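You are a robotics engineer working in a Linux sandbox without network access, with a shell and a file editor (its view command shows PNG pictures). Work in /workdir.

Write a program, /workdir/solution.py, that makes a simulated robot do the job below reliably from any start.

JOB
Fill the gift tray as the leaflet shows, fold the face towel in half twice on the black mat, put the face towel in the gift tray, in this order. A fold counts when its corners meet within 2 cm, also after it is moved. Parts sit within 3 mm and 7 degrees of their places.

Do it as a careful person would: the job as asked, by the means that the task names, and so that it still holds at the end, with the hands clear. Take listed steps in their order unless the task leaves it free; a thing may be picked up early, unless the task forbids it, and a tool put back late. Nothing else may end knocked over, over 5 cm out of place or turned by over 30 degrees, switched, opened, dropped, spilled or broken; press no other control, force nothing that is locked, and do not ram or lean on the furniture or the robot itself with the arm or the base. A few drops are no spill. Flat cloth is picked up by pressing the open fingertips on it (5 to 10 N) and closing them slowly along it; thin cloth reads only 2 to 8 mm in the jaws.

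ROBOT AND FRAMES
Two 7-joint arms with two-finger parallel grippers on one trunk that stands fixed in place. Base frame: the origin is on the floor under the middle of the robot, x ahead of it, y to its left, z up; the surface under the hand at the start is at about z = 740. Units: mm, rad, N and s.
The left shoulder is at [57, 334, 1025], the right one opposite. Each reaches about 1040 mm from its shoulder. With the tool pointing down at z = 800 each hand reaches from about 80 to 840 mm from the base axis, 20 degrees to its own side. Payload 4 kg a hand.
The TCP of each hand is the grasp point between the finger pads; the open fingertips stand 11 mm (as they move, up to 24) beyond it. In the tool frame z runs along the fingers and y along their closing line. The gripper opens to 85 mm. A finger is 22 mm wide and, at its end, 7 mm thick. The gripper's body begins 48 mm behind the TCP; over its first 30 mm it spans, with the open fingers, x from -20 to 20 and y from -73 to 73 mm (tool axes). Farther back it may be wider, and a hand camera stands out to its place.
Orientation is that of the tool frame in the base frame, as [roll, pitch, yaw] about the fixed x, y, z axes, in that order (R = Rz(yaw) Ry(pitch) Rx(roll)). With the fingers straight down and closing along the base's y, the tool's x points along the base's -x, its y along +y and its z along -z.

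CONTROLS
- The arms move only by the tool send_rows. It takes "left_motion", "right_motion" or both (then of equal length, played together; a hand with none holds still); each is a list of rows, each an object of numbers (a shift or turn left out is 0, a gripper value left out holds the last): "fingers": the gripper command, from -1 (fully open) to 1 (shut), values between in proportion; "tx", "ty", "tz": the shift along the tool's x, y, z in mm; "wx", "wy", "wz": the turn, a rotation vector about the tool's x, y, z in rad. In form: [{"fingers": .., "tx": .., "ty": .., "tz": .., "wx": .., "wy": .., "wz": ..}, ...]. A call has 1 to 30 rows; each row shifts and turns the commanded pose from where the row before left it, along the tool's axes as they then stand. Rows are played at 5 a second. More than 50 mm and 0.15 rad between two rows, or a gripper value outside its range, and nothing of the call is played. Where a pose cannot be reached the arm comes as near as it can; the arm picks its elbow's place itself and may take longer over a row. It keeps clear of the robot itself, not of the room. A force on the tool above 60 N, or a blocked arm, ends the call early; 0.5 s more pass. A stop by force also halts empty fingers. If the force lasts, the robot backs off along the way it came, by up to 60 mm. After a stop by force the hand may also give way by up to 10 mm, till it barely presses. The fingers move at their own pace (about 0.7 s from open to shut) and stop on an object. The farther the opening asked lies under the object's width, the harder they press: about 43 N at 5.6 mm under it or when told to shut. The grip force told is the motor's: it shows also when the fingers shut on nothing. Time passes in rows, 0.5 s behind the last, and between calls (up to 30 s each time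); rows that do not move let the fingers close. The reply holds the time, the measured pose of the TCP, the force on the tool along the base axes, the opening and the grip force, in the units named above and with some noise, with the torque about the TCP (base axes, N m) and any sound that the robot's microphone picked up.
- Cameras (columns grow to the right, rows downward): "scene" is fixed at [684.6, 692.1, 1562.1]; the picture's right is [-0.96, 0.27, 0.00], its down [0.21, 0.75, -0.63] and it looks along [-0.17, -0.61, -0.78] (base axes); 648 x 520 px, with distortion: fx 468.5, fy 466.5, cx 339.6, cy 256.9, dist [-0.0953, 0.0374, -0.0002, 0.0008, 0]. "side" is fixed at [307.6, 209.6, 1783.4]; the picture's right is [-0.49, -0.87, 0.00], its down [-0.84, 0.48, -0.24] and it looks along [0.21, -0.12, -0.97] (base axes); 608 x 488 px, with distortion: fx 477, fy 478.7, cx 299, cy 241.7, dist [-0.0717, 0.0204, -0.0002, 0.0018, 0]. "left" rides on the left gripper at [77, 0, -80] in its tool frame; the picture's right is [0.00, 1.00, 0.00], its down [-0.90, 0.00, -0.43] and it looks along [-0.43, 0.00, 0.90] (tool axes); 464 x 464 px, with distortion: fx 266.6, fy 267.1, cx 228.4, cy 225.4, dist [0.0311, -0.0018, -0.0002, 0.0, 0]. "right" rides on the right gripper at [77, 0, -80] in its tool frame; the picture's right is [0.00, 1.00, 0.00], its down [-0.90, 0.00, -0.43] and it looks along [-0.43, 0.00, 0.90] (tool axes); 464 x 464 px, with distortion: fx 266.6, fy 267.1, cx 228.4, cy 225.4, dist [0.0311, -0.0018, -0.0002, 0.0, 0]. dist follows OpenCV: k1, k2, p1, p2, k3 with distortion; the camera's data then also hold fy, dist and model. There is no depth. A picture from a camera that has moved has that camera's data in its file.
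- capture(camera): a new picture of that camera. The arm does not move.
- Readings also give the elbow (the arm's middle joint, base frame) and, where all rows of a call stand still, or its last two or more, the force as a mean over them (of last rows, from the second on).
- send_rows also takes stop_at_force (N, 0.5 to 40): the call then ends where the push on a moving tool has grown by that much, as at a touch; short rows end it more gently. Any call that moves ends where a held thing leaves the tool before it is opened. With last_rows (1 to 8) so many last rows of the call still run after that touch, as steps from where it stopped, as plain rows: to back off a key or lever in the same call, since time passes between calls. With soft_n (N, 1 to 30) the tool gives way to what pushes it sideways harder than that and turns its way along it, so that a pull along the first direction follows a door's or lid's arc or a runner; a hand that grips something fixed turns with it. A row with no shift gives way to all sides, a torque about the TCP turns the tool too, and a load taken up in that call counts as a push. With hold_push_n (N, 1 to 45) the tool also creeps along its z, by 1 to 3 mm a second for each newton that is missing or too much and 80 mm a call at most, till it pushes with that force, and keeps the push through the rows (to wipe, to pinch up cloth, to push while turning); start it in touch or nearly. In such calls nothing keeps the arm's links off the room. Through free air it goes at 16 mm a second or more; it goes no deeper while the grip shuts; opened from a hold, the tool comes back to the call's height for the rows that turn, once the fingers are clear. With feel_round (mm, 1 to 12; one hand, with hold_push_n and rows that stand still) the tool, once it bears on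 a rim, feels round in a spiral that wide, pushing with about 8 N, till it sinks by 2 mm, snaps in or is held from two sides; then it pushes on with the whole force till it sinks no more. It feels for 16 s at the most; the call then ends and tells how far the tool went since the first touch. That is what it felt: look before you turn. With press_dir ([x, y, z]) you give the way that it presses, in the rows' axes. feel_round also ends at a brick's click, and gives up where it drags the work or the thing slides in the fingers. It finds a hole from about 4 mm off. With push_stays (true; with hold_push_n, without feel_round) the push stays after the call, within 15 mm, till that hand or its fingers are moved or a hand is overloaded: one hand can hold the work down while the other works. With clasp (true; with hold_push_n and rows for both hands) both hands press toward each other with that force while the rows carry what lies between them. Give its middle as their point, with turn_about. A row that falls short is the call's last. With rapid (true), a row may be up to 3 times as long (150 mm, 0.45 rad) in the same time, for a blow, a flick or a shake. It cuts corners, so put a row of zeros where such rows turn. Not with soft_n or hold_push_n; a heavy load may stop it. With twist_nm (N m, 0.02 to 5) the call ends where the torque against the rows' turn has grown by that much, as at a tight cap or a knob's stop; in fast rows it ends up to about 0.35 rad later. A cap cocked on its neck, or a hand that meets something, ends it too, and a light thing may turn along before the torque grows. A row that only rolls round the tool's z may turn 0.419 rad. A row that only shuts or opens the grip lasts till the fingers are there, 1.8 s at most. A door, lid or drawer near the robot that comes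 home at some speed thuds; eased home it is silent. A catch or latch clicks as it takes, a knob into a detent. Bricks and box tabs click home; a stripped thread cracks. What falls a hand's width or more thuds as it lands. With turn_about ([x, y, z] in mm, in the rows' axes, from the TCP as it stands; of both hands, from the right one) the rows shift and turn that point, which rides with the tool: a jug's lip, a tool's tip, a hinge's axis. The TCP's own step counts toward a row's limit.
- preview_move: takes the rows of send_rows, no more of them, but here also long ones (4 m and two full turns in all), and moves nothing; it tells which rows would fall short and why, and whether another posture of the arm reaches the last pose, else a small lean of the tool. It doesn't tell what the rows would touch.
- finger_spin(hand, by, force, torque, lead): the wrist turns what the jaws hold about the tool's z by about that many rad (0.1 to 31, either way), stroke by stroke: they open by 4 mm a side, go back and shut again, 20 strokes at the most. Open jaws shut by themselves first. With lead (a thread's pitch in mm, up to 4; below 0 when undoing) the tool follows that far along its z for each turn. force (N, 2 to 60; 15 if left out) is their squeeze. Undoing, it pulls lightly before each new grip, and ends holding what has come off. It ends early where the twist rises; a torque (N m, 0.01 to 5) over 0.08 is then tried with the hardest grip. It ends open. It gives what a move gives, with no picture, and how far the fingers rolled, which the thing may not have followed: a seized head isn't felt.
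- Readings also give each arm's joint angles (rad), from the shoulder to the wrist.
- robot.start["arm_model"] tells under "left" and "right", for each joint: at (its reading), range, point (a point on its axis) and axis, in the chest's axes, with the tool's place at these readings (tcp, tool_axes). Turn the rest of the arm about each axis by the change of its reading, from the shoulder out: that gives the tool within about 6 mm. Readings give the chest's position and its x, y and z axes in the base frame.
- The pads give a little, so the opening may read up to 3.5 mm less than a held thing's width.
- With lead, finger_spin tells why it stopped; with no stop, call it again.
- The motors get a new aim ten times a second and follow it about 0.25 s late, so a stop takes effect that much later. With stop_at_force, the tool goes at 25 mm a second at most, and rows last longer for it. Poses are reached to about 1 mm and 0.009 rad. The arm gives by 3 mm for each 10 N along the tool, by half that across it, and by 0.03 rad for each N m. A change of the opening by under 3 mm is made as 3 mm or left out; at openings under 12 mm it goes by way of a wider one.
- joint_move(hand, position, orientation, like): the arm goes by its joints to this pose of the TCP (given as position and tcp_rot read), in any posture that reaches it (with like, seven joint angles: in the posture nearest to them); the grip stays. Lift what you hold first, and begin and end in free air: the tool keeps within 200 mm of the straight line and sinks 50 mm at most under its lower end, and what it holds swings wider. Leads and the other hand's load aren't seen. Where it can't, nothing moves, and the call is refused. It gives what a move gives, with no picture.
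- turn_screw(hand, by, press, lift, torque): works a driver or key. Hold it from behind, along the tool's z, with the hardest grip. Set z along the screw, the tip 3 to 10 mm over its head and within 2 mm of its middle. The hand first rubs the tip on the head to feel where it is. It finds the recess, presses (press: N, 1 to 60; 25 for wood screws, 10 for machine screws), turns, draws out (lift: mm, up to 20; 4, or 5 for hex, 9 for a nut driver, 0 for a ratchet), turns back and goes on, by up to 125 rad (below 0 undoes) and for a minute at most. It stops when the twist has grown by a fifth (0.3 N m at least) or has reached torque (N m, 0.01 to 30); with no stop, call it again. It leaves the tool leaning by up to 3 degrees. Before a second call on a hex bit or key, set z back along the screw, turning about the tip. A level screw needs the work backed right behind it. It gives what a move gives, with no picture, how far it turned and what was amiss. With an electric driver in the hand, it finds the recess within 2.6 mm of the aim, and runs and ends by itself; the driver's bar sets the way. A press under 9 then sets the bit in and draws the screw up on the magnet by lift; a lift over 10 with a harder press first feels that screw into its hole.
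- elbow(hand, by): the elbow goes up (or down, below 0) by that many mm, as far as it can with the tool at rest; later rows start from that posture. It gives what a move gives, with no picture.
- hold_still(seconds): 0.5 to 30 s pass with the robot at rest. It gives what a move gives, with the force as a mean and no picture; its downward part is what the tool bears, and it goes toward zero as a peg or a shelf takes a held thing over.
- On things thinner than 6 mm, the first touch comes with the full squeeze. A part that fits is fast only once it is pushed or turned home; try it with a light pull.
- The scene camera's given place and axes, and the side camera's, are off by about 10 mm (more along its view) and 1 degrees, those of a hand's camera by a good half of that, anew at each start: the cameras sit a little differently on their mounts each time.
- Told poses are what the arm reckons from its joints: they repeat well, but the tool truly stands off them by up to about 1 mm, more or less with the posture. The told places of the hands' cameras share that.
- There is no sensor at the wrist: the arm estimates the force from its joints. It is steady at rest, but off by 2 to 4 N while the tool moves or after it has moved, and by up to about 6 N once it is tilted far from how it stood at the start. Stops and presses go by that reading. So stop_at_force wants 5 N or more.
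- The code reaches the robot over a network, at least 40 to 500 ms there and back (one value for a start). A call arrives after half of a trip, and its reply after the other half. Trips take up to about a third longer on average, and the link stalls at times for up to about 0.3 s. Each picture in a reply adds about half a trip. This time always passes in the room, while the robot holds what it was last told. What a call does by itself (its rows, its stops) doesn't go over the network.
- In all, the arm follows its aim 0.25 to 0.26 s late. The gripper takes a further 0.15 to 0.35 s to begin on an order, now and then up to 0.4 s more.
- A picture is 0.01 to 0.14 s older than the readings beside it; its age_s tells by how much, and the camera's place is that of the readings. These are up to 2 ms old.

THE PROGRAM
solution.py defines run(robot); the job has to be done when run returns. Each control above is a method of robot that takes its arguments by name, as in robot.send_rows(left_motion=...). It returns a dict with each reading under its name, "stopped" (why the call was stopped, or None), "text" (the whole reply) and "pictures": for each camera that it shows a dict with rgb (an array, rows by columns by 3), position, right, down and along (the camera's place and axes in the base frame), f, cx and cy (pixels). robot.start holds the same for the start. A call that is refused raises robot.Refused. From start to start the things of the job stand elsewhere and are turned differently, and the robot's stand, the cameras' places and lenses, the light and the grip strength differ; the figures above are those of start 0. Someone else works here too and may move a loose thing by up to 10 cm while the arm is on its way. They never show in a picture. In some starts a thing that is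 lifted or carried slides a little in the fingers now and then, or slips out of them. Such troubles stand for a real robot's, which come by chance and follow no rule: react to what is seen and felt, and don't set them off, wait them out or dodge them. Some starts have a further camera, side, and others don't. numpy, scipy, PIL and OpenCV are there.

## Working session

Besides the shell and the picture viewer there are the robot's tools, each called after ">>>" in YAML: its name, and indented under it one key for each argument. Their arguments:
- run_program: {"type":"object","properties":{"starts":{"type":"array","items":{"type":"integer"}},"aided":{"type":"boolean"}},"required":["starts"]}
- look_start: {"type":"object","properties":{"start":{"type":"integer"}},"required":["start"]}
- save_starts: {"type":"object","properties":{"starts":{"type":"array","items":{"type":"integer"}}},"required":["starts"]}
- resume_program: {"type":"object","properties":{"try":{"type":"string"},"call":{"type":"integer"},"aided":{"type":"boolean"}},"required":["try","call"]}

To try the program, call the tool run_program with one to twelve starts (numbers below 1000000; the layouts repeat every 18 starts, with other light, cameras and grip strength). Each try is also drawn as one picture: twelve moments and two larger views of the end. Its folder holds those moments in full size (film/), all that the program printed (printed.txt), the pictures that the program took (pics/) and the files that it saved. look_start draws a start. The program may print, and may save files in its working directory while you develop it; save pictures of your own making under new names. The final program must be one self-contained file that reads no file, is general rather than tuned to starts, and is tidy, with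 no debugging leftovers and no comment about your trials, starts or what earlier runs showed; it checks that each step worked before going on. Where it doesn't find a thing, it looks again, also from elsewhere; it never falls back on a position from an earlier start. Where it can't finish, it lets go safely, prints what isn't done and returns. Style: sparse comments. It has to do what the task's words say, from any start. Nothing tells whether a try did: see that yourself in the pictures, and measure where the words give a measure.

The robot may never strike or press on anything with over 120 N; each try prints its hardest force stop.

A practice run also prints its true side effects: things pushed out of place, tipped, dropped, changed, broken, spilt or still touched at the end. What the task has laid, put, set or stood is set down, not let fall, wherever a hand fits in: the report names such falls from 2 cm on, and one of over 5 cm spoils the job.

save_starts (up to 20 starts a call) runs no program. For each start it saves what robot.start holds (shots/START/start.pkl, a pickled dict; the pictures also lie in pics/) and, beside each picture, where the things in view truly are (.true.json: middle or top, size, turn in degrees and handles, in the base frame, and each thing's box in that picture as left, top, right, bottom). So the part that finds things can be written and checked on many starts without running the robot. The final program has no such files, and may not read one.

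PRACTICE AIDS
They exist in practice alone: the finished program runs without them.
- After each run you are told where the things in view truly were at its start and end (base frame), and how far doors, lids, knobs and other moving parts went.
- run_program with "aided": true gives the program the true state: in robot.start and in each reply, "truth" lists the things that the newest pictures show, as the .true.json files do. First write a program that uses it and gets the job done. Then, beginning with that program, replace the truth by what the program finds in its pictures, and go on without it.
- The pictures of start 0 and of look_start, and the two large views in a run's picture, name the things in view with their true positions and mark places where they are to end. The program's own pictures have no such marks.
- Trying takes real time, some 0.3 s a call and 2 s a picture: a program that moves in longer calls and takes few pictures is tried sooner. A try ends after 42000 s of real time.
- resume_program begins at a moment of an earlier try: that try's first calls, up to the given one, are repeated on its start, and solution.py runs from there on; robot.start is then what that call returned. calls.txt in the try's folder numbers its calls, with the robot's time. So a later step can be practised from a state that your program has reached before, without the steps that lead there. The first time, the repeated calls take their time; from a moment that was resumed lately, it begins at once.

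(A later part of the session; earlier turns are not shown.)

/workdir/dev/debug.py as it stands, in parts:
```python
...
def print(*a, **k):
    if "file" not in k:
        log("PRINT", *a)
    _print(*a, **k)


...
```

```bash
cd /workdir && cat src/f_fill.py
```

```text
# ---------------------------------------------------------------- filling the tray

CARRY_Z = 845.0     # of a carried part's lowest point


@dataclass(frozen=True)
class Grip:
    side: str
    hand: np.ndarray
    width: float
    upright_lean: float     # the hand's lean about its closing line when it sets the part down


def hand_at(place, yaw, lean):
    return np.r_[place, yaw, lean * heading(yaw)]


def tips_at(place, yaw, lean, width):
    """The hand's pose with the point between its fingertips at that place."""
    return hand_at(to_base(hand_at(place, yaw, lean), (0, 0, tip_length(width))), yaw, lean)


def cheapest(options):
    return min(options, key=lambda option: option[0], default=(np.inf, None))


class Filler:
    def __init__(self, table):
        self.table, self.hands, self.held = table, table.hands, None

    def fill(self):
        for part in PARTS:
            unsure = False
            for _ in range(9):
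                if part in self.table.filled:
                    break
                try:
                    self.advance(part, unsure)
                    unsure = not is_upright(self.table.places[part])
                except Trouble as trouble:
                    print(f"{part.name}: {trouble}")
                    unsure = True
                    self.withdraw(part)
            if part not in self.table.filled:
                raise Trouble(f"the {part.name} is not in its pocket")

    def withdraw(self, part):
        """Bring the hands up after a step has failed, setting down what they still hold."""
        for side in SIDES:
            hands, here = self.hands, self.hands.pose(side)
            if hands.holds(side):
                self.set_aside(side, part)
            elif here[2] < OVER_Z:
                hands.move({side: at_height(here, OVER_Z)}, step=25)

    def advance(self, part, unsure):
        """Take a part one step nearer to its pocket."""
        table = self.table
        if not unsure:
            table.spot_parts(table.refresh())
        if unsure or part not in table.places:
            table.search(part)
            if self.is_seated(part, table.places[part]):
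                table.filled.append(part)
                return
        if self.grip_for_pocket(part) is None:
            self.relay(part)
        if (grip := self.grip_for_pocket(part)) is not None:
            self.insert(part, grip)

    def is_seated(self, part, q):
        miss = q[:3] - self.table.pocket(part)[:3]
        return is_upright(q) and norm(miss[:2]) < 4 and abs(miss[2]) < 6

    # -- choosing a grip

    def cost(self, side, hand, width, part):
        """How awkward a hand's pose is; infinite where it cannot be taken up."""
        if stretch(side, hand) > REACH:
            return np.inf
        local = gripper_points(width + 20)
        points = to_base(hand, local)
        gap = min(self.table.gap(points, part).min(), (points[local[:, 2] > 40, 2] - TABLE_Z).min() - 8)
        roll = SIGN[side] * (hand[3] - azimuth(side, hand))
        return np.inf if gap < 1 else 120 / min(gap, 25) + 25 * norm(hand[4:]) ** 2 + 0.6 * abs(roll - 1.2)

    def standing_grips(self, side, part, leans, tips):
        """(cost, grip) for the ways to take a standing part with the fingertips that high up it."""
        q = self.table.places[part]
        ways = [(q[3] + PI / 2, PI, part.box[0]), (q[3], PI, part.box[1])] if part.box else [(0, PI / 12, 2 * part.radius)]
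        for (yaw, period, width), lean in product(ways, leans):
            for turn in wrist_yaws(side, q, yaw, period):
                hand = hand_at(to_base(q, (0, 0, tips + tip_length(width))), turn, lean)
                yield self.cost(side, hand, width, part) + 15 * abs(lean), Grip(side, hand, width, lean)

    def fallen_grips(self, side, part):
        """(cost, grip) for the ways to take a fallen part and turn it up about the closing line."""
        q = self.table.places[part]
        turn, middle = turn_of(q), part.middle(q)
        for top in [turn[:, 2], -turn[:, 2], turn[:, 0], -turn[:, 0]] if part.box else [turn[:, 2]]:
            tilt = np.arccos(np.clip(top[2], -1, 1))
            if part.box and tilt > 1.8:
                continue
            swing = tilt - PI / 2 * (tilt > 2.3)
            point = middle - top * (part.height / 2 - min(0.4 * part.height, 28)) * (tilt < 2.3)
            for yaw, slant in product(wrist_yaws(side, middle, angle_of(top), PI / (6 if tilt > 2.9 else 1)),
                                      swing / 2 + np.arange(-0.25, 0.26, 0.125)):
                sense = np.sign(np.cos(yaw - angle_of(top)) + 1e-6)
                width = np.ptp(part.hull(q)[:, :2] @ across(heading(yaw)))
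                lowest = max(self.table.floor_at(point[:2]), part.hull(q)[:, 2].min()) + 2 + 11 * abs(np.sin(slant))
                hand = tips_at(np.r_[point[:2], max(point[2] - 8, lowest)], yaw, -sense * slant, width)
                grip = Grip(side, hand, width, sense * (swing - slant))
                yield self.cost(side, hand, width, part) + self.placing(part, grip)[0], grip

    def grip_for_pocket(self, part):
        """The right hand's grip, if it can take the part straight from above."""
        q = self.table.places[part]
        if not is_upright(q) or abs(q[2] - TABLE_Z) > 8 or stretch("right", pose(q, OVER_Z)) > REACH - 30:
            return None
        cost, grip = cheapest(option for option in self.standing_grips("right", part, [0.0], part.hold_from)
                              if not part.box or option[1].width == part.box[0])
        return grip if cost < 20 else None

    def free_spot(self, part):
        """Where to stand a part so that both hands can get at it."""
        table = self.table
        spots = Grid(table.mat[:2] + (-165, -300), table.mat[:2] + (130, 260), 12).xy.reshape(-1, 2)
        spots = spots[(np.abs(box_gap(table.mat, MAT_SIZE, spots)) > part.radius + 8)
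                      & (box_gap(table.tray, TRAY_SIZE, spots) > 0)]
        room = table.gap(flat(spots, TABLE_Z), part)
        far = np.max([norm(spots - shoulder(side)[:2]) for side in SIDES], 0)
        edge = np.maximum(table.mat[0] - 100 - spots[:, 0], 0)
        return spots[np.argmax(np.minimum(room, 85) - 0.03 * far - np.maximum(far - 640, 0) - 0.1 * edge)]

    def placing(self, part, grip, spot=None):
        """(cost, hand's pose) to set a part down at a free spot."""
        spot = self.free_spot(part) if spot is None else spot
        options = []
        for yaw in wrist_yaws(grip.side, spot, grip.hand[3], PI / 8):
            hand = hand_at(grip.hand[:3], yaw, grip.upright_lean)
            q = carried(self.table.places[part], grip.hand, hand)
            hand[:3] += (part.resting(q, spot, self.table.floor_at(spot)) - q)[:3]
            options.append((self.cost(grip.side, hand, grip.width, part) + abs(yaw - grip.hand[3]), hand))
        return cheapest(options)

    # -- moving a part

    def measure(self, part, grip):
        """Look at a part from the side and then along the grip, and return the grip as it then is."""
        table, side = self.table, grip.side
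        before = table.places[part]
        aside = SIGN[side] * (1.4 if SIGN[side] * (grip.hand[3] - azimuth(side, grip.hand)) < 1.4 else -1.4)
        views = table.views_round(side, part.middle(before)[:2], grip.hand[3] + np.array([aside, 0]))
        spins = np.arange(-0.3, 0.31, 0.1) if part.box and is_upright(before) else [0]
        score, q = max((best_shift(views, part, before + [0, 0, 0, spin, 0, 0], 21, 3) for spin in spins),
                       key=lambda item: item[0])
        if is_upright(q) and abs(q[2] - TABLE_Z) < 4:
            q[2] = table.floor_at(q[:2])
        q, share = max((fit_part(views, part, start) for start in (before, best_shift(views, part, q, 3, 1)[1])),
                       key=lambda item: item[1])
        last = min(best_shift(views[-1:], part, q, 3, 3)[0], best_shift(views, part, q, 3, 3)[0])
        log("measure", side, part.name, score, share, last, q, error(part, q))  #D
        if share < 0.3 or last < 0.12:
            raise Trouble("it is not where it was")
        table.places[part] = q
        shift = part.middle(q) - part.middle(before)
        spin = q[3] - before[3] if is_upright(q) else 0.0
        return replace(grip, hand=hand_at(grip.hand[:3] + shift, grip.hand[3] + spin,
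                                          grip.hand[4:] @ heading(grip.hand[3])))

    def take(self, part, grip):
        """Close the fingers on a part. It is then noted where it is in the hand."""
        side, hands, q = grip.side, self.hands, self.table.places[part]
        fingers = to_base(grip.hand, gripper_points(grip.width + 20))[:, 2].min()
        over = raised(grip.hand, part.hull(q)[:, 2].max() + 10 - fingers)
        hands.move({side: [at_height(grip.hand, max(OVER_Z, over[2])), over]}, {side: grip.width + 20})
        if hands.move({side: grip.hand}, step=5, stop_at_force=7):
            raise Trouble("something is in the fingers' way")
        hands.settle(side, grip.hand)
        hands.grip({side: 0})
        log("   took", hands.width(side), hands.read(side, "grip_force"))  #D
        if abs(hands.width(side) - grip.width + 1) > (3.5 if is_upright(q) else 9):
            hands.grip({side: min(grip.width + 25, OPEN)})
            raise Trouble("the fingers did not close on it")
        self.held = carried(q, hands.pose(side), np.zeros(6))
        if not part.box or is_upright(q):
            self.held[1] -= part.middle(self.held)[1]

    def held_pose(self, side):
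        return carried(self.held, np.zeros(6), self.hands.pose(side))

    def carry(self, side, part, goal):
        """Lift the held part, take it across and bring it down to the hand's goal."""
        hands = self.hands
        drop = max(-part.hull(carried(self.held, np.zeros(6), q * [0, 0, 0, 1, 1, 1]))[:, 2].min()
                   for q in (hands.pose(side), goal))
        try:
            hands.travel({side: goal}, CARRY_Z + drop)
            test_drop(self, side, part)  #D
        except Slip:
            self.table.places[part] = pose(hands.pose(side), TABLE_Z)
            raise

    def set_down(self, side, part, goal):
        hands, width = self.hands, self.hands.width(side)
        self.carry(side, part, raised(goal, 22))
        hands.move({side: raised(goal, -12)}, step=3.5, stop_at_force=5)
        log("   down", hands.pose(side) - goal)  #D
        q = self.held_pose(side)
        hands.grip({side: width + 20}, 2)
        hands.move({side: at_height(hands.pose(side), OVER_Z)}, step=25)
        xy = part.middle(q)[:2]
        if part.box and abs(turn_of(q)[2, 1]) < 0.2:
            q = pose(xy, 0, angle_of(turn_of(q)[:, 1]) - PI / 2)
        self.table.places[part] = pose(xy, self.table.floor_at(xy), q[3]) if is_upright(q) else q

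    def set_aside(self, side, part):
        here = self.hands.pose(side)
        self.table.places[part] = self.held_pose(side)
        grip = Grip(side, here, self.hands.width(side), here[4:] @ heading(here[3]))
        goal = self.placing(part, grip)[1]
        try:
            self.table.make_room(side, goal)
            self.set_down(side, part, goal)
        except Slip as slip:
            print(f"{part.name}: {slip}")

    def relay(self, part):
        """Stand a part where the right hand can take it from above."""
        if is_upright(self.table.places[part]):
            options = [option for side in SIDES for option in
                       self.standing_grips(side, part, np.arange(-0.6, 0.61, 0.1), max(20, part.height - 58))]
        else:
            options = [option for side in SIDES for option in self.fallen_grips(side, part)]
        cost, grip = cheapest(options)
        log("relay", part.name, cost, grip and (grip.side, grip.hand, grip.upright_lean))  #D
        if cost == np.inf:
            raise Trouble("neither hand can get at it")
        self.table.make_room(grip.side, self.free_spot(part))
        grip = self.measure(part, grip)
        goal = self.placing(part, grip)[1]
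        self.take(part, grip)
        self.set_down(grip.side, part, goal)

    def pocket_yaw(self, part):
        """The hand's yaw over a pocket: jaws across the row, and if it may be, the camera over the empty ones."""
        pocket = self.table.pocket(part)

        def cost(yaw):
            hand = pose(pocket, pocket[2] + part.hold_from + 22, yaw)
            gap = self.table.border_gap(to_base(hand, gripper_points(50))).min()
            return max(25 - gap, 0) + 5 * (np.cos(yaw - pocket[3] - PI / 2) < 0)

        return min(wrist_yaws("right", pocket, pocket[3] + PI / 2, PI), key=cost)

    def over_pocket(self, part, height):
        """The right hand's pose that holds the part's foot that high over the floor of its pocket."""
        pocket = self.table.pocket(part)
        hand = np.r_[0, 0, 0, self.pocket_yaw(part), pocket[4:]]
        hand[:3] = to_base(pocket, (0, 0, height)) - to_base(hand, self.held[:3])
        return hand

    def aim(self, part):
        """Look at the held part and the tray. False if the tray is not where the hand is."""
        view, q = self.hands.look("right"), self.held_pose("right")
        log("   held", *in_hand(view, part, q, self.hands.pose("right")))  #D
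        hull = part.hull(q)
        before = self.table.pocket(part)
        seen = self.table.follow_tray(view, [np.vstack([hull, hull - (0, 0, 6)])])
        return seen and norm(self.table.pocket(part)[:2] - before[:2]) < 4

    def approach(self, part):
        """Bring the held part just over its pocket."""
        for _ in range(3):
            self.table.make_room("right", self.table.pocket(part))
            self.carry("right", part, self.over_pocket(part, CARRY_Z - self.table.pocket(part)[2]))
            if self.aim(part):
                self.hands.move({"right": self.over_pocket(part, POCKET_DEPTH + 14)}, step=25)
                if self.aim(part):
                    return self.hands.settle("right", self.over_pocket(part, POCKET_DEPTH + 10))
            self.table.find_tray_again()
        raise Trouble("the tray does not stay in its place")

    def sink(self, part):
        """Lower the held part until it bears on something, and return its height over the pocket's floor."""
        here, home = self.hands.pose("right"), self.over_pocket(part, 0)
        self.hands.move({"right": at_height(here, home[2] - 7)}, step=3, stop_at_force=6)
        log("   in", self.hands.pose("right") - home, self.hands.read("right", "ft_force"))  #D
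        return self.hands.pose("right")[2] - home[2]

    def insert(self, part, grip):
        table, hands = self.table, self.hands
        self.take(part, self.measure(part, grip))
        self.approach(part)
        height = self.sink(part)
        if height > 12 and self.aim(part):
            hands.play({"right": [hands.pose("right")] * 5}, hold_push_n=8, feel_round=4)
            height = self.sink(part)
        if not -5 < height <= 12:
            raise Trouble("it does not go into its pocket")
        hands.grip({"right": grip.width + 14}, 2)
        hands.move({"right": at_height(hands.pose("right"), OVER_Z)}, step=25)
        table.places[part] = table.pocket(part)
        if not self.sits(part, [hands.look("right")]):
            raise Trouble("it does not sit in its pocket")
        table.filled.append(part)

    def sits(self, part, views):
        """Whether the views show the part down in its pocket."""
        q = self.table.pocket(part)
        sunk, proud = (fit_part(views, part, raised(q, lift), (0.7, 0.7, 0.7, 0.01, 0.01, 0.01))[1]
                       for lift in (0, POCKET_DEPTH))
        colour = best_shift(views, part, q, 2, 2)[0]
        log("   sits", sunk, proud, colour, error(part, q))  #D
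        return sunk > max(proud, 0.25)
```

```bash
cd /workdir && cat src/g_cloth.py src/h_towel.py src/z_run.py dev/debug.py dev/mk.sh dev/lab.py
```

```text
# ---------------------------------------------------------------- the towel in pictures

TOWEL_SHORT, TOWEL_LONG = 250.0, 350.0
CLOTH_Z = 746.0


@dataclass(frozen=True)
class Corner:
    place: np.ndarray
    inward: np.ndarray
    flaw: float     # 0 for a sharp right angle with straight sides, over 4 for a poor one


def towel_image(view):
    """0 to 1: how much of each pixel is towel."""
    yellow, chroma = view.tint(*TOWEL_TINT), view.sat * view.val
    usual = np.median(chroma[yellow > 0.9]) if (yellow > 0.9).any() else 1.0
    return band(view.hue, *TOWEL_TINT[:2], 4) * np.clip(chroma / (0.8 * usual), 0, 1)


class Outline:
    """The towel's outline on the plane at z, counterclockwise, a point to every 2 mm."""

    def __init__(self, view, centre, z=CLOTH_Z):
        grid = Grid(np.subtract(centre, 400), np.add(centre, 400), 1.6)
        towel, seen = grid.plan([view], towel_image, z)
        contours = cv2.findContours((towel > 0.5).astype(np.uint8), cv2.RETR_EXTERNAL, cv2.CHAIN_APPROX_NONE)[0]
        cells = max(contours, key=cv2.contourArea, default=np.zeros((1, 1, 2), np.int32))
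        self.area = cv2.contourArea(cells) * grid.cell ** 2
        if self.area < 2500:
            raise Trouble("the towel is not to be seen")
        cells = cells[::-1 if cv2.contourArea(cells, True) < 0 else 1, 0]
        ring = gaussian_filter1d(grid.low + cells * grid.cell, 1.2, axis=0, mode="wrap")
        run = np.r_[0, np.cumsum(norm(np.diff(ring, axis=0)))]
        self.points = np.stack([np.interp(np.arange(0, run[-1], 2.0), run, column) for column in ring.T], -1)
        seen = cv2.erode(seen.astype(np.uint8), np.ones((5, 5)))
        self.seen = sample(seen.astype(np.float32), grid.cells(self.points)) > 0.99
        self.centre = self.points.mean(0)

    def corners(self):
        points, count = self.points, len(self.points)
        back, ahead = (unit(np.roll(points, shift, 0) - points) for shift in (9, -9))
        sharpness = np.where(np.sum(across(ahead) * back, 1) > 0, np.sum(back * ahead, 1), -1)
        found = []
        for i in np.flatnonzero((sharpness == maximum_filter1d(sharpness, 17, mode="wrap")) & (sharpness > -0.75)):
            arms = [(i + sense * np.arange(4, 21)) % count for sense in (-1, 1)]
            if not self.seen[i]:
                continue
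            middles = [points[arm].mean(0) for arm in arms]
            ways = [unit(points[arm[9:]].mean(0) - points[arm[:8]].mean(0)) for arm in arms]
            bent = sum(np.std(points[arm] @ across(way)) for arm, way in zip(arms, ways))
            angle = np.arccos(np.clip(ways[0] @ ways[1], -1, 1))
            normals = across(np.array(ways))
            meet = np.linalg.lstsq(normals, np.sum(normals * middles, 1), rcond=0.1)[0]
            blunt = norm(meet - points[i])
            inward = unit(middles[0] + middles[1] - 2 * points[i]) if blunt > 6 else unit(ways[0] + ways[1])
            found.append(Corner(meet if blunt < 6 else points[i] - inward, inward,
                                abs(angle - PI / 2) / 0.17 + bent / 0.7 + max(blunt - 2, 0) / 1.5))
        return sorted(found, key=lambda corner: corner.flaw)

    def corner_near(self, xy, within):
        near = [corner for corner in self.corners() if norm(corner.place - xy) < within]
        return min(near, key=lambda corner: corner.flaw + norm(corner.place - xy) * 4 / within, default=None)

    def box(self):
        """The four corners of the smallest rectangle round it: near right, far right, far left, near left."""
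        corners = cv2.boxPoints(cv2.minAreaRect(self.points.astype(np.float32))).astype(float)
        return corners[np.argsort(angle_of(corners - corners.mean(0)))]


# ---------------------------------------------------------------- the towel

PINCH_OPENING = 36.0
PINCH_Z = 768.5     # of the TCP, with the fingertips on one layer
INSET = 21.0        # of a pinch from its corner
HANG_Z = 1190.0


class Towel:
    def __init__(self, table):
        self.table, self.hands = table, table.hands
        self.trail = {}     # for each hand that holds cloth, the angle from its yaw to the cloth

    # -- looking

    def outline(self, side, z=CLOTH_Z):
        table = self.table
        tray = to_base(table.tray, np.array(list(product((-0.5, 0.5), (-0.5, 0.5), (-1, 0)))) * (*TRAY_SIZE, TRAY_HEIGHT))
        view = self.hands.look(side).without([tray] + [part.hull(q) for part, q in table.places.items()])
        return Outline(view, table.mat[:2] + (0, 80), z)

    def overview(self, centre, z=CLOTH_Z):
        goal = self.table.outlook("left", centre - (15, 0), 1140)
        self.table.make_room("left", goal, centre - (0, 100))
        self.hands.travel({"left": goal}, OVER_Z, {"left": OPEN})
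        outline = self.outline("left", z)
        log("overview", outline.area, outline.box().round().tolist(), towel_truth())  #D
        return outline

    def right_edge(self):
        """The least y at which the towel and the hands keep clear of the tray."""
        table = self.table
        tray = to_base(table.tray, flat(rectangle(TRAY_SIZE, inset=0)[0]))[:, 1].max()
        parts = max([part.hull(table.pocket(part))[:, 1].max() for part in table.filled], default=-np.inf)
        return max(table.mat[1] - TOWEL_LONG / 2, tray + 30, parts + 62)

    # -- holding

    def holding(self, side, xy, z, inward):
        """The pose that holds the cloth at xy with the cloth leaving the fingers in that direction."""
        middle = azimuth(side, xy) + SIGN[side] * np.mean(WRIST_TURN)
        yaw = middle + wrap(angle_of(np.asarray(inward, float)) - self.trail[side] - middle)
        return pose(xy, z, nearest_yaw(side, xy, yaw))

    def pinch_pose(self, side, xy, inward):
        """Jaws across `inward`, and if it may be, the camera over the cloth."""
        def cost(q):
            gap = self.table.gap(to_base(leaned(side, q), gripper_points(PINCH_OPENING))).min()
            return max(12 - gap, 0) + 3 * (heading(q[3]) @ inward > 0)

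        return min((pose(xy, PINCH_Z, yaw) for yaw in wrist_yaws(side, xy, angle_of(inward), PI)), key=cost)

    def pinch(self, side, xy, inward, opening=PINCH_OPENING, force=7):
        hands, q = self.hands, self.pinch_pose(side, xy, inward)
        q = leaned(side, q)
        hands.move({side: [at_height(q, max(850, min(hands.pose(side)[2], 880))), raised(q, 26)]}, {side: opening})
        if not hands.move({side: raised(q, -12)}, step=4, stop_at_force=5):
            raise Trouble("the fingers found no towel")
        touch = hands.pose(side)  #D
        hands.grip({side: 0}, 3, hold_push_n=force)
        log("   pinch", side, touch[:3], touch[4:], hands.width(side), hands.read(side, "grip_force"))  #D
        self.trail[side] = wrap(angle_of(inward) - q[3])
        if hands.width(side) < 1.5:
            raise Trouble("the fingers did not get hold of the towel")

    def take_corner(self, side, corner):
        """Look at a corner from close by, and pinch it."""
        q = self.pinch_pose(side, corner.place + INSET * corner.inward, corner.inward)
        self.hands.travel({side: at_height(q, 880)}, 880, {side: OPEN})
        close = self.outline(side).corner_near(corner.place, 22)
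        log("corner", side, corner, close, corner_truth(close or corner))  #D
        if close is None:
            raise Trouble("the towel's corner is not where it was")
        self.pinch(side, close.place + INSET * close.inward, close.inward)
        return close

    def move(self, goals, step=30.0, **options):
        touched = self.hands.move(goals, step=step, **options)
        if any(self.hands.width(side) < 1.5 for side in self.trail):
            raise Slip("the towel slipped out of the fingers")
        return touched

    def release(self, *sides):
        hands = self.hands
        hands.grip(dict.fromkeys(sides, 45.0), 3)
        hands.move({side: [raised(hands.pose(side), 30), raised(hands.pose(side), 120)] for side in sides}, step=25)
        for side in sides:
            self.trail.pop(side, None)

    def both(self, centre, span, z, ahead):
        """Poses for both hands side by side. The cloth leaves each towards the other, and `ahead` along x."""
        return {side: self.holding(side, np.add(centre, (0, SIGN[side] * span / 2)), z, (ahead, -SIGN[side]))
                for side in SIDES}

    def span(self):
        return norm(self.hands.pose("left")[:3] - self.hands.pose("right")[:3])

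    def sweep(self, stops, step=25.0):
        self.move({side: [stop[side] for stop in stops] for side in SIDES}, step)

    # -- spreading it out

    def trail_out(self):
        """Hang the towel from the left hand and draw it along the table; return the corner at its tail."""
        table, way = self.table, unit((-0.35, 1))
        start = np.array([table.mat[0] + 25, max(self.right_edge() + 10, table.mat[1] - 60)])
        self.move({"left": [raised(self.hands.pose("left"), 60), self.holding("left", start, HANG_Z, -way)]})
        self.move({"left": self.holding("left", start + 400 * way, 965, -way)}, 22)
        self.hands.travel({"right": table.outlook("right", start + 60 * way, 960)}, 960, {"right": OPEN})
        outline = self.outline("right")
        tip = outline.points[np.argmin(outline.points @ way)]
        log("tail", tip, outline.corner_near(tip, 25), towel_truth())  #D
        return outline.corner_near(tip, 25) or Corner(tip, way, 9.0)

    def spread(self, outline):
        """Get hold of two opposite corners, then of those of a long side, and lay the towel flat."""
        table = self.table
        corners = outline.corners()
        first = min(corners, key=lambda corner: corner.flaw - norm(corner.place - outline.centre) / 30)
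        self.take_corner("left", first)
        self.take_corner("right", self.trail_out())
        middle = np.array([table.mat[0], self.right_edge() + TOWEL_LONG / 2])
        front, back = middle + (-185, 50), middle + (115, 50)
        self.move({"right": raised(self.hands.pose("right"), 40)})
        self.sweep([self.both((front + back) / 2, 310, 1010, 0)])
        self.move(self.both((front + back) / 2, 394, 1010, 0), 4, stop_at_force=6)
        span = self.span()
        log("diagonal", span, *[self.hands.read(side, "ft_force") for side in SIDES], towel_truth(self.hands))  #D
        self.sweep([self.both(front, span, 1000, 0), self.both(back, span, PINCH_Z + 8, 0)])
        self.release("right")
        held = self.hands.pose("left")[:2] + (0, INSET)
        self.hands.travel({"right": table.outlook("right", back + (-170, -90), 1000)}, 900, {"right": OPEN})
        corners = [corner for corner in self.outline("right").corners() if corner.place[0] < back[0] - 80]
        log("flaps", [(corner.place.round().tolist(), round(corner.flaw, 1), round(norm(corner.place - held))) for corner in corners], towel_truth())  #D
        second = min(corners, key=lambda corner: corner.flaw + abs(norm(corner.place - held) - TOWEL_LONG) / 8, default=None)
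        if second is None or abs(norm(second.place - held) - TOWEL_LONG) > 45:
            raise Trouble("the towel's third corner is not to be seen")
        self.take_corner("right", second)
        self.lay_flat(middle)

    def lay_flat(self, middle):
        """With a long side in the hands, draw the towel out on the mat towards the robot."""
        hands = self.hands
        self.move({side: raised(hands.pose(side), 50) for side in SIDES})
        self.sweep([self.both(middle + (100, 0), 280, 1050, 1)])
        self.move(self.both(middle + (100, 0), TOWEL_LONG - 28, 1050, 1), 4, stop_at_force=6)
        span = self.span()
        log("edge", span, *[self.hands.read(side, "ft_force") for side in SIDES], towel_truth(self.hands))  #D
        self.sweep([self.both(middle + (x, 0), span, z, 1) for x, z in ((165, 1025), (-90, 800), (-135, PINCH_Z + 5))])
        self.release(*SIDES)

    # -- folding

    def arc(self, side, end, height):
        start = self.hands.pose(side)
        return [raised(start + (end - start) * (1 - np.cos(angle)) / 2, height * np.sin(angle))
                for angle in np.linspace(0.5, PI, 8)]

    def first_fold(self, outline):
        """Bring the far corners onto the near ones."""
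        corners = [outline.corner_near(xy, 30) for xy in outline.box()]
        log("flat", corners)  #D
        if any(corner is None for corner in corners):
            raise Trouble("the towel does not lie flat")
        ends = {}
        for side, far, near in (("left", corners[2], corners[3]), ("right", corners[1], corners[0])):
            self.take_corner(side, far)
            ends[side] = pose(near.place + INSET * near.inward, PINCH_Z + 8, self.hands.pose(side)[3])
        self.move({side: self.arc(side, ends[side], 88) for side in SIDES}, 20)
        log("folding", towel_truth(self.hands))  #D
        self.release(*SIDES)

    def finish(self):
        table = self.table
        table.refresh()
        table.cloth = np.zeros((0, 2))
        self.spread(self.overview(table.mat[:2] + (0, 70)))
        middle = np.array([table.mat[0] - 25, self.right_edge() + TOWEL_LONG / 2])
        self.first_fold(self.overview(middle))
        self.overview(middle)


def run(robot):
    hands = Hands(robot)
    table = Table(hands)
    table.survey()
    try:
        Filler(table).fill()
        Towel(table).finish()
    except Trouble as trouble:
        print("Not done:", trouble)

# ---- development logging
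import time as _time, json as _json
np.set_printoptions(precision=2, suppress=True, linewidth=250)
_D = {"truth": {}, "t": 0, "n": 0, "f": None, "t0": _time.time()}


def log(*a):
    if _D["f"] is None:
        _D["f"] = open("log.txt", "w") if not _D.get("offline") else __import__("sys").stdout
    print(f"{_D['t']:6.1f}", *[round(float(x), 2) if isinstance(x, (float, np.floating)) else x for x in a], file=_D["f"], flush=True)


def _take_truth(reply):
    _D["t"] = reply.get("t", _D["t"])
    for t in reply.get("truth", []) or []:
        _D["truth"][t["name"] + ("_top" if "top" in t else "")] = t


def log_call(hands, paths, k, options):
    r = hands.readings
    _D["n"] += 1
    _take_truth(r)
    with open("moves.txt", "a") as f:
        for s, p in paths.items():
            print(_D["n"], r["t"], s, hands.pose(s), "miss", hands.pose(s) - p[k], "w", r[s + "_grip_width"], r[s + "_grip_force"], "F", r[s + "_ft_force"], "j7", r[s + "_joint angles"][6], options, (r["stopped"] or "")[:90], file=f)
    if r["stopped"] and "as was asked" not in r["stopped"]:
        log("STOP", r["stopped"][:200])
    for l in r["text"].split("\n"):
        if any(w in l.lower() for w in ("sound", "thud", "fell short", "short", "click")):
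            log("TEXT", l[:250])


def log_capture(hands, side, reply):
    _D["n"] += 1
    _take_truth(reply)
    with open("shots.jsonl", "a") as f:
        print(_json.dumps({"n": _D["n"], "t": _D["t"], "side": side, "mount": hands.mount[side].tolist(), "hand": hands.pose(side).tolist(), "width": hands.width(side), "truth": _D["truth"]}), file=f)


def error(part, q):
    t = _D["truth"].get(part.name)
    if t is None or q is None:
        return ""
    e = to_base(q, (0, 0, part.height / 2)) - t["centre"]
    return f"err {e.round(1)} tilt {t['tilt']}" + (f" dyaw {np.rad2deg(wrap(q[3] - np.deg2rad(t['yaw']) - PI / 2, PI)):.1f}" if part.box else "")


_print = print
def print(*a, **k):
    if "file" not in k:
        log("PRINT", *a)
    _print(*a, **k)


def tray_error(q):
    T = _D["truth"]
    if "gift tray" not in T or q is None:
        return ""
    t = T["gift tray"]
    return f"err {(q[:3] - t['centre'] - [0, 0, 15]).round(1)} {np.rad2deg(wrap(q[3] - np.deg2rad(t['yaw']) - PI / 2, PI)):.1f}"


def in_hand(view, part, q, hand):
    f, share = fit_part([view], part, q, (0.5, 0.5, 4, 0.01, 0.01, 0.01))
    return to_local(hand, f[:3]) - to_local(hand, q[:3]), share, error(part, q)


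def test_drop(filler, side, part):
    pass


def towel_truth(hands=None):
    if hands is not None:
        r = hands.robot.capture(camera="scene")
        _take_truth(r)
        with open("shots.jsonl", "a") as f:
            print(_json.dumps({"n": 0, "t": _D["t"], "side": "scene", "mount": [0] * 6, "hand": [0] * 6, "width": 85, "truth": _D["truth"]}), file=f)
    t = _D["truth"].get("face towel")
    if t is None:
        return ""
    c = np.array(t["own_corners"])
    return f"TRUE {c.astype(int).tolist()} open {t['lies_open']} top {t['top_z']} sides {norm(c - np.roll(c, -1, 0)).round().astype(int).tolist()}".replace(", ", ",")


def corner_truth(corner):
    t = _D["truth"].get("face towel")
    if t is None:
        return ""
    c = np.array(t["own_corners"])
    i = norm(c[:, :2] - corner.place).argmin()
    return f"nearest {'ABCD'[i]} off {(corner.place - c[i, :2]).round()} z {c[i, 2]}"


Corner.__repr__ = lambda c: f"<{c.place[0]:.0f},{c.place[1]:.0f} @{np.rad2deg(angle_of(c.inward)):.0f} f{c.flaw:.1f}>"
#!/bin/bash
# mk.sh [extra files]: development build;  mk.sh final: clean build
cd /workdir
if [ "$1" = final ]; then cat src/*.py | grep -v '#D$' > solution.py; else cat src/*.py dev/debug.py "$@" > solution.py; fi
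python -m py_compile solution.py && rm -rf __pycache__
import glob,json,os,pickle,sys,time
for _f in sorted(glob.glob('/workdir/src/*.py')): exec(open(_f).read())
exec(open('/workdir/dev/debug.py').read()); _D['offline']=True; print=_print
np.set_printoptions(precision=2,suppress=True,linewidth=200)
def pic(f):
    p=json.load(open(f[:-4]+'.json')); p['rgb']=cv2.imread(f)[...,::-1].copy(); return p
def views(run,side,mount,sel=None,**k):
    fs=[f for f in sorted(glob.glob(f'{run}/pics/*_{side}.png')) if not os.path.basename(f).startswith('000')]
    return [View(pic(f),mount,**k) for f in (fs if sel is None else [fs[i] for i in sel])]
def bgr(v): return (np.clip(v.rgb[...,::-1],0,1)*255).astype(np.uint8)
def sheet(ims,cols,name='a'):
    h=max(i.shape[0] for i in ims); w=max(i.shape[1] for i in ims)
    ims=[cv2.copyMakeBorder(i if i.ndim==3 else cv2.cvtColor(i,8),0,h-i.shape[0],0,w-i.shape[1],0) for i in ims]
    while len(ims)%cols: ims.append(np.zeros_like(ims[0]))
    cv2.imwrite(f'/workdir/view/{name}.png',np.vstack([np.hstack(ims[i:i+cols]) for i in range(0,len(ims),cols)]))
def true_tray(T):
    t=T['gift tray']; c=np.array(t['centre']); y=np.deg2rad(t['yaw'])+PI/2
    if heading(y)@(c[:2]-T['gift tray_top']['top'][:2])<0: y+=PI
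    return pose(c[:2],c[2]+15,y)
def shots(run):
    S=[json.loads(l) for l in open(glob.glob(f'/workdir/runs/{run}')[0]+'/shots.jsonl')]
    d=glob.glob(f'/workdir/runs/{run}')[0]
    fs=[f for f in sorted(glob.glob(d+'/pics/*.png'),key=lambda f:int(os.path.basename(f).split('_')[0])) if not os.path.basename(f).startswith('000')]
    assert len(fs)==len(S),(len(fs),len(S))
    for s,f in zip(S,fs): s['file']=f; s['hand']=np.array(s['hand'])
    return S
def view_of(s,mount=None): return View(pic(s['file']),np.array(s['mount']) if mount is None else mount,s['width'])
def rot(im): return cv2.rotate(im,cv2.ROTATE_180)
def tag(im,t): cv2.putText(im,t,(3,14),0,0.5,(0,0,255),1,cv2.LINE_AA); return im
def draw_outline(v,o,truth=None,size=464):
    k=size/464; im=cv2.resize(rot(bgr(v)),(size,size),interpolation=cv2.INTER_AREA)
    P=lambda xy,z=CLOTH_Z: np.round((463-v.project(flat(xy,z)))*k).astype(int)
    if o is not None:
      for p,s in zip(P(o.points[::2]),o.seen[::2]): cv2.circle(im,tuple(p),0,(0,160,0) if s else (255,0,255),-1)
      for c in o.corners():
        if c.flaw<9:
            p=P(c.place); cv2.line(im,tuple(p),tuple(P(c.place+c.inward*21)),(255,0,0),1); cv2.putText(im,f'{c.flaw:.1f}',tuple(p+[4,-4]),0,0.42,(255,255,0),1,cv2.LINE_AA)
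    if truth and 'face towel' in truth:
        for i,c in enumerate(truth['face towel']['own_corners']):
            p=P(np.array(c[:2]),c[2]); cv2.circle(im,tuple(p),3,(0,0,255),1); cv2.putText(im,'ABCD'[i],tuple(p+[-12,12]),0,0.4,(0,0,255),1,cv2.LINE_AA)
    return im
```

```bash
cd /workdir && for s in 3 4 1; do echo == $s; grep -E "held|tray \[|  in |sits" runs/008_start$s/log.txt | cut -c1-170 | sed -E 's/tray \[[^]]*\]/tray/' | head -24; done; echo; cut -c1-200 runs/008_start8/log.txt | grep -E "calib|roll-on|search" | head -12
```

```text
== 3
  32.4 tray 0.89 err [-0.9 -0.1 -0.5] 0.4
  83.9    held [ 0.48  0.38 -0.05] 0.64 err [ 0.4 -0.5 -0.8] tilt 1
  83.9 tray 0.87 err [-0.1 -0.1 -0.5] 0.4
  86.1    held [ 0.56 -0.04  0.44] 0.82 err [ 0.2 -0.3 -1.2] tilt 1
  86.1 tray 0.71 err [ 0.2 -0.4 -0.5] 0.3
  92.5    in [-0.1   0.19  0.07 -0.    0.   -0.  ] [-0.5  0.3  2.1]
  96.3    sits 0.74 0.51 0.98 err [ 0.1 -0.3 -0.3] tilt 1
  99.1 tray 0.85 err [-0.8 -0.2 -0.5] 0.4
 150.7    held [0.25 0.06 0.32] 0.88 err [-0.2 -0.1 -0.6] tilt 1
 150.7 tray 0.83 err [-0.2 -0.4 -0.5] 0.4
 152.9    held [ 0.25  0.12 -0.17] 0.7 err [ 0.   0.3 -0.7] tilt 1
 152.9 tray 0.68 err [-0.2 -0.2 -0.5] 0.3
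 158.1    in [ 0.95 -0.13  0.47  0.   -0.   -0.  ] [-1.  -0.1  0.9]
 161.9    sits 0.67 0.47 0.94 err [-0.4 -0.5 -0.6] tilt 1
 164.5 tray 0.84 err [-0.9 -0.2 -0.5] 0.4
 220.0    held [ 1.64  0.17 -2.44] 0.74 err [-0.  -0.7  0.1] tilt 1 dyaw 0.9
 220.0 tray 0.84 err [-0.3 -0.4 -0.5] 0.3
 222.2    held [ 1.43  0.46 -1.28] 0.57 err [-0.9  0.5 -0.4] tilt 1 dyaw 0.5
 222.2 tray 0.67 err [ 0.3 -0.6 -0.5] 0.1
 228.5    in [-0.22 -0.51  0.37 -0.    0.   -0.  ] [-0.3 -0.1  2.6]
 232.7    sits 0.48 0.43 0.85 err [-0.1  0.4  0.2] tilt 1 dyaw 0.1
 235.4 tray 0.82 err [-1.  -0.3 -0.5] 0.5
 291.1    held [0.79 0.51 0.4 ] 0.61 err [-0.7 -0.8 -0.1] tilt 1
 291.1 tray 0.84 err [-0.7 -0.5 -0.5] 0.4
== 4
  28.4 tray 0.89 err [-1.  -0.6 -0. ] -0.1
  55.7 tray 0.89 err [-0.9 -0.8  0. ] -0.1
 121.0    held [0.54 0.21 0.35] 0.81 err [-0.6 -0.2  0.1] tilt 0
 121.0 tray 0.79 err [-0.1 -0.6  0. ] -0.0
 122.9    held [ 0.92 -0.07  0.05] 0.85 err [0.1 0.3 0.3] tilt 1
 122.9 tray 0.61 err [-0.4 -1.3 -0. ] -0.0
 127.4 tray 0.83 err [-0.8 -0.6  0. ] -0.1
 131.1    held [0.71 0.11 0.64] 0.83 err [ 0.  -0.1 -0.4] tilt 0
 131.1 tray 0.84 err [-0.3 -1.1  0. ] -0.0
 132.9    held [ 0.88 -0.03  0.8 ] 0.73 err [ 0.   0.7 -0. ] tilt 0
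 132.9 tray 0.67 err [-0.4 -1.5  0. ] -0.1
 139.5    in [ 0.77  0.09  0.07  0.    0.   -0.  ] [ 0.  -0.1  0.8]
 142.9    sits 0.72 0.53 0.98 err [-0.7  0.4 -0.2] tilt 0
 146.6 tray 0.88 err [-0.8 -0.5  0. ] -0.1
 194.2    held [ 0.63 -0.34  1.02] 0.8 err [-0.5  0.5 -0.2] tilt 0
 194.2 tray 0.85 err [-1. -1.  0.] -0.0
 195.9    held [ 0.53 -0.23  1.89] 0.91 err [-0.4  0.6 -0.5] tilt 0
 195.9 tray 0.78 err [-0.8 -1.3  0. ] -0.1
 200.3    in [ 0.18 -0.29 -0.16  0.    0.    0.  ] [ 0.6 -0.4  0.7]
 203.9    sits 0.7 0.4 0.95 err [-0.9  0.8  0.5] tilt 0
 207.6 tray 0.87 err [-0.8 -0.9  0. ] -0.1
 255.9    held [ 1.35 -0.32 -1.95] 0.78 err [ 0.1 -1.4  0.5] tilt 1 dyaw -0.3
 255.9 tray 0.82 err [-0.9 -1.2  0. ] -0.1
 257.7    held [ 1.6  -0.46 -1.49] 0.78 err [-0.5 -0.1  0. ] tilt 1 dyaw 0.1
== 1
  45.6 tray 0.88 err [-0.3 -1.3 -0. ] -0.4
 108.2    held [ 0.46  0.23 -0.81] 0.73 err [0.4 0.3 0.6] tilt 0
 108.2 tray 0.89 err [-0.3  0.7 -0. ] -0.3
 110.6    held [ 0.14 -0.23  0.1 ] 0.8 err [ 0.4  0.3 -1. ] tilt 0
 110.6 tray 0.71 err [-0.2  0.7 -0. ] -0.3
 118.5    in [-0.23 -0.08 -0.14  0.   -0.    0.  ] [ 1.4 -1.9  0. ]
 122.7    sits 0.56 0.54 0.98 err [ 0.3  0.5 -0.1] tilt 0
 132.3 tray 0.91 err [-0.2 -1.5 -0. ] -0.3
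 192.9    held [0.48 0.19 0.63] 0.72 err [ 0.  -0.1 -0.1] tilt 0
 192.9 tray 0.83 err [ 0.2  0.2 -0. ] -0.4
 195.2    held [0.36 0.11 0.43] 0.84 err [-0.3 -0.5 -0.4] tilt 0
 195.2 tray 0.78 err [ 0.   0.6 -0. ] -0.3
 203.0    in [ 0.22  0.04 -0.44 -0.01  0.   -0.  ] [ 1.7 -0.1  2. ]
 207.1    sits 0.63 0.52 0.94 err [-0.1 -0.9  0.6] tilt 0
 216.8 tray 0.8 err [-0.1 -1.4 -0. ] -0.4
 282.2    held [ 0.68  0.17 -1.39] 0.55 err [0.7 0.6 2.8] tilt 0 dyaw -0.2
 282.2 tray 0.87 err [ 0.4  0.6 -0. ] -0.5
 284.5    held [ 0.23 -0.07 -4.97] 0.86 err [0.1 1.5 2.9] tilt 0 dyaw -0.1
 284.5 tray 0.8 err [ 0.6  0.8 -0. ] -0.5
 292.4    in [-0.01  0.28  2.16  0.    0.    0.  ] [1.8 0.1 0.2]
 296.5    sits 0.44 0.49 0.85 err [0.6 0.1 0.4] tilt 0 dyaw -0.5
 307.5 tray 0.8 err [-0.1 -1.9 -0. ] -0.4
 374.1    held [ 0.88 -0.1  -1.75] 0.9 err [-0.2  0.4 -0.1] tilt 0 dyaw -1.2
 374.1 tray 0.83 err [ 0.6  0.4 -0. ] -0.6

  16.5 calibrated [423.63 -20.74 742.     0.    -0.     0.  ] [ 438.02 -333.53  771.5     6.     -0.      0.01] 0.91 0.84 [ 1.05 -2.84  3.81  0.01 -0.   -0.  ] [ 0.5  -0.23  9.   -0.    0.01  0.  ]
 263.7 PRINT roll-on perfume: it is not to be seen
 279.2 PRINT roll-on perfume: it is not to be seen
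 294.6 PRINT roll-on perfume: it is not to be seen
 310.0 PRINT roll-on perfume: it is not to be seen
 325.3 PRINT roll-on perfume: it is not to be seen
 340.8 PRINT roll-on perfume: it is not to be seen
 356.1 PRINT roll-on perfume: it is not to be seen
 371.6 PRINT roll-on perfume: it is not to be seen
 387.1 PRINT roll-on perfume: it is not to be seen
 387.1 PRINT Not done: the roll-on perfume is not in its pocket
```

```bash
cd /workdir && grep -B3 -A1 -E "miss \[ *-?[0-9]{2,}\.|miss \[[^]]* -?[0-9]{2,}\." runs/008_start9/moves.txt | cut -c1-190 | head -8; echo; tail -3 runs/008_start12/moves.txt | cut -c1-190; cat dev/x_drop.py; python - <<'E'
import json,glob
T=json.load(open(glob.glob('/workdir/shots/0/pics/*scene.true.json')[0]))
for t in (T if isinstance(T,list) else T.get('things',T)):
    if t['name'] in('lip balm','face towel','gift tray','wrapped soap'): print(json.dumps(t)[:700])
E
```

```text
27 43.9 left [432.9  269.8  781.5    1.05  -0.    -0.01] miss [-0.27 -0.03 -0.04  0.   -0.   -0.01] w 63.2 0.0 F [-1.3, -0.2, 0.0] j7 1.299 {} 
28 45.6 left [433.1  269.8  781.8    1.05   0.    -0.01] miss [ 0.2  0.   0.3  0.   0.  -0. ] w 42.5 22.5 F [-1.2, -0.4, 2.6] j7 1.3 {} 
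29 49.0 left [330.1  -29.4  804.6    1.05  -0.    -0.  ] miss [-0.15 -0.27 -0.97  0.   -0.   -0.  ] w 42.5 23.2 F [-1.0, -0.1, -0.6] j7 0.641 {} 
30 51.3 left [330.6  -29.   784.2    1.05  -0.     0.01] miss [ 0.35  0.13 12.63  0.   -0.    0.01] w 42.5 23.0 F [-0.8, 0.5, 1.2] j7 0.618 {'stop_at_force': 5} stopped in row 8 (left hand):
31 52.9 left [330.5  -29.   784.1    1.04  -0.     0.01] miss [-0.1   0.   -0.1  -0.01  0.    0.  ] w 62.5 0.1 F [0.0, 1.2, 0.1] j7 0.625 {} 
--
60 105.2 right [339.4  304.8  784.5    0.52   0.    -0.  ] miss [ 0.25 -0.05  0.63 -0.    0.   -0.  ] w 38.0 0.0 F [0.0, -0.2, 1.1] j7 2.316 {'stop_at_force': 7} 
61 106.8 right [339.4  304.9  784.7    0.52   0.    -0.  ] miss [ 0.   0.1  0.2  0.  -0.   0. ] w 18.0 22.4 F [0.0, -0.1, 1.3] j7 2.316 {} 

135 266.9 left [ 354.6   170.3  1080.9     0.01   -0.     -0.  ] miss [-0.37  0.06  0.9   0.01 -0.   -0.  ] w 85.2 0.0 F [1.0, 0.5, -2.3] j7 2.574 {} 
135 266.9 right [ 345.8 -267.3 1059.9    0.    -0.     0. ] miss [ 0.06 -0.16 -0.1   0.   -0.    0.  ] w 85.2 0.0 F [-1.1, 1.0, -3.6] j7 3.049 {} 
138 271.0 right [ 300.8  -289.9   932.1     0.02   -0.     -0.01] miss [ 7.89  5.2  17.1  -0.01 -0.   -0.01] w 84.9 0.1 F [-0.9, 0.5, -1.1] j7 3.067 {} 

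# practice for the recovery: let each part go once, somewhere along its way
_dropped = set()
_carry = Filler.carry
def carry(self, side, part, goal):
    hands = self.hands
    rng = np.random.default_rng(int(abs(self.table.tray[0]) * 7) % 1000 + PARTS.index(part) * 1000 + len(part.name))
    share, which = rng.uniform(0.1, 0.85), rng.choice(["left", "right"])
    if part not in _dropped and (side == which or side == "right"):
        _dropped.add(part)
        here = hands.pose(side)
        z = CARRY_Z + here[2] - 740
        path = hands.paths({side: [at_height(here, z), at_height(here + (goal - here) * share, z)]}, 42)[side][:-1]
        w = np.zeros(len(path)); w[-2:] = hands.width(side) + 12
        try:
            hands.play({side: path}, {side: w})
        except Slip:
            pass
        hands.grip({side: 70})
        log("TESTDROP", part.name, side, hands.pose(side))
        self.table.places[part] = pose(hands.pose(side), TABLE_Z)
        raise Slip("dropped for practice")
    return _carry(self, side, part, goal)
Filler.carry = carry
{"name": "gift tray", "centre": [573.0, -137.0, 757.0], "size": [192.0, 306.0, 30.0], "yaw": -176.0, "tilt": 1, "foot_top_z": [740.0, 773.0], "box": [256, 165, 363, 270]}
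{"name": "wrapped soap", "centre": [486.0, 378.0, 765.0], "size": [20.0, 50.0, 50.0], "yaw": -40.0, "tilt": 0, "foot_top_z": [740.0, 790.0], "box": [396, 371, 419, 409]}
{"name": "lip balm", "centre": [420.0, 386.0, 773.0], "size": [18.0, 18.0, 67.0], "yaw": 75.0, "tilt": 0, "foot_top_z": [740.0, 807.0], "box": [435, 372, 451, 395]}
{"name": "face towel", "centre": [643.0, 217.0, 760.0], "corners": [[575.0, 163.0, 745.0], [678.0, 120.0, 761.0], [777.0, 289.0, 743.0], [529.0, 328.0, 745.0]], "top_z": 814.0, "own_corners": [[579.0, 207.0, 745.0], [629.0, 109.0, 747.0], [777.0, 289.0, 743.0], [529.0, 328.0, 745.0]], "lies_open": 0.41, "box": [246, 292, 377, 391]}
{"name": "gift tray", "top": [571.0, -104.0, 747.0], "size": [178.0, 226.0], "yaw": 4.0}
```

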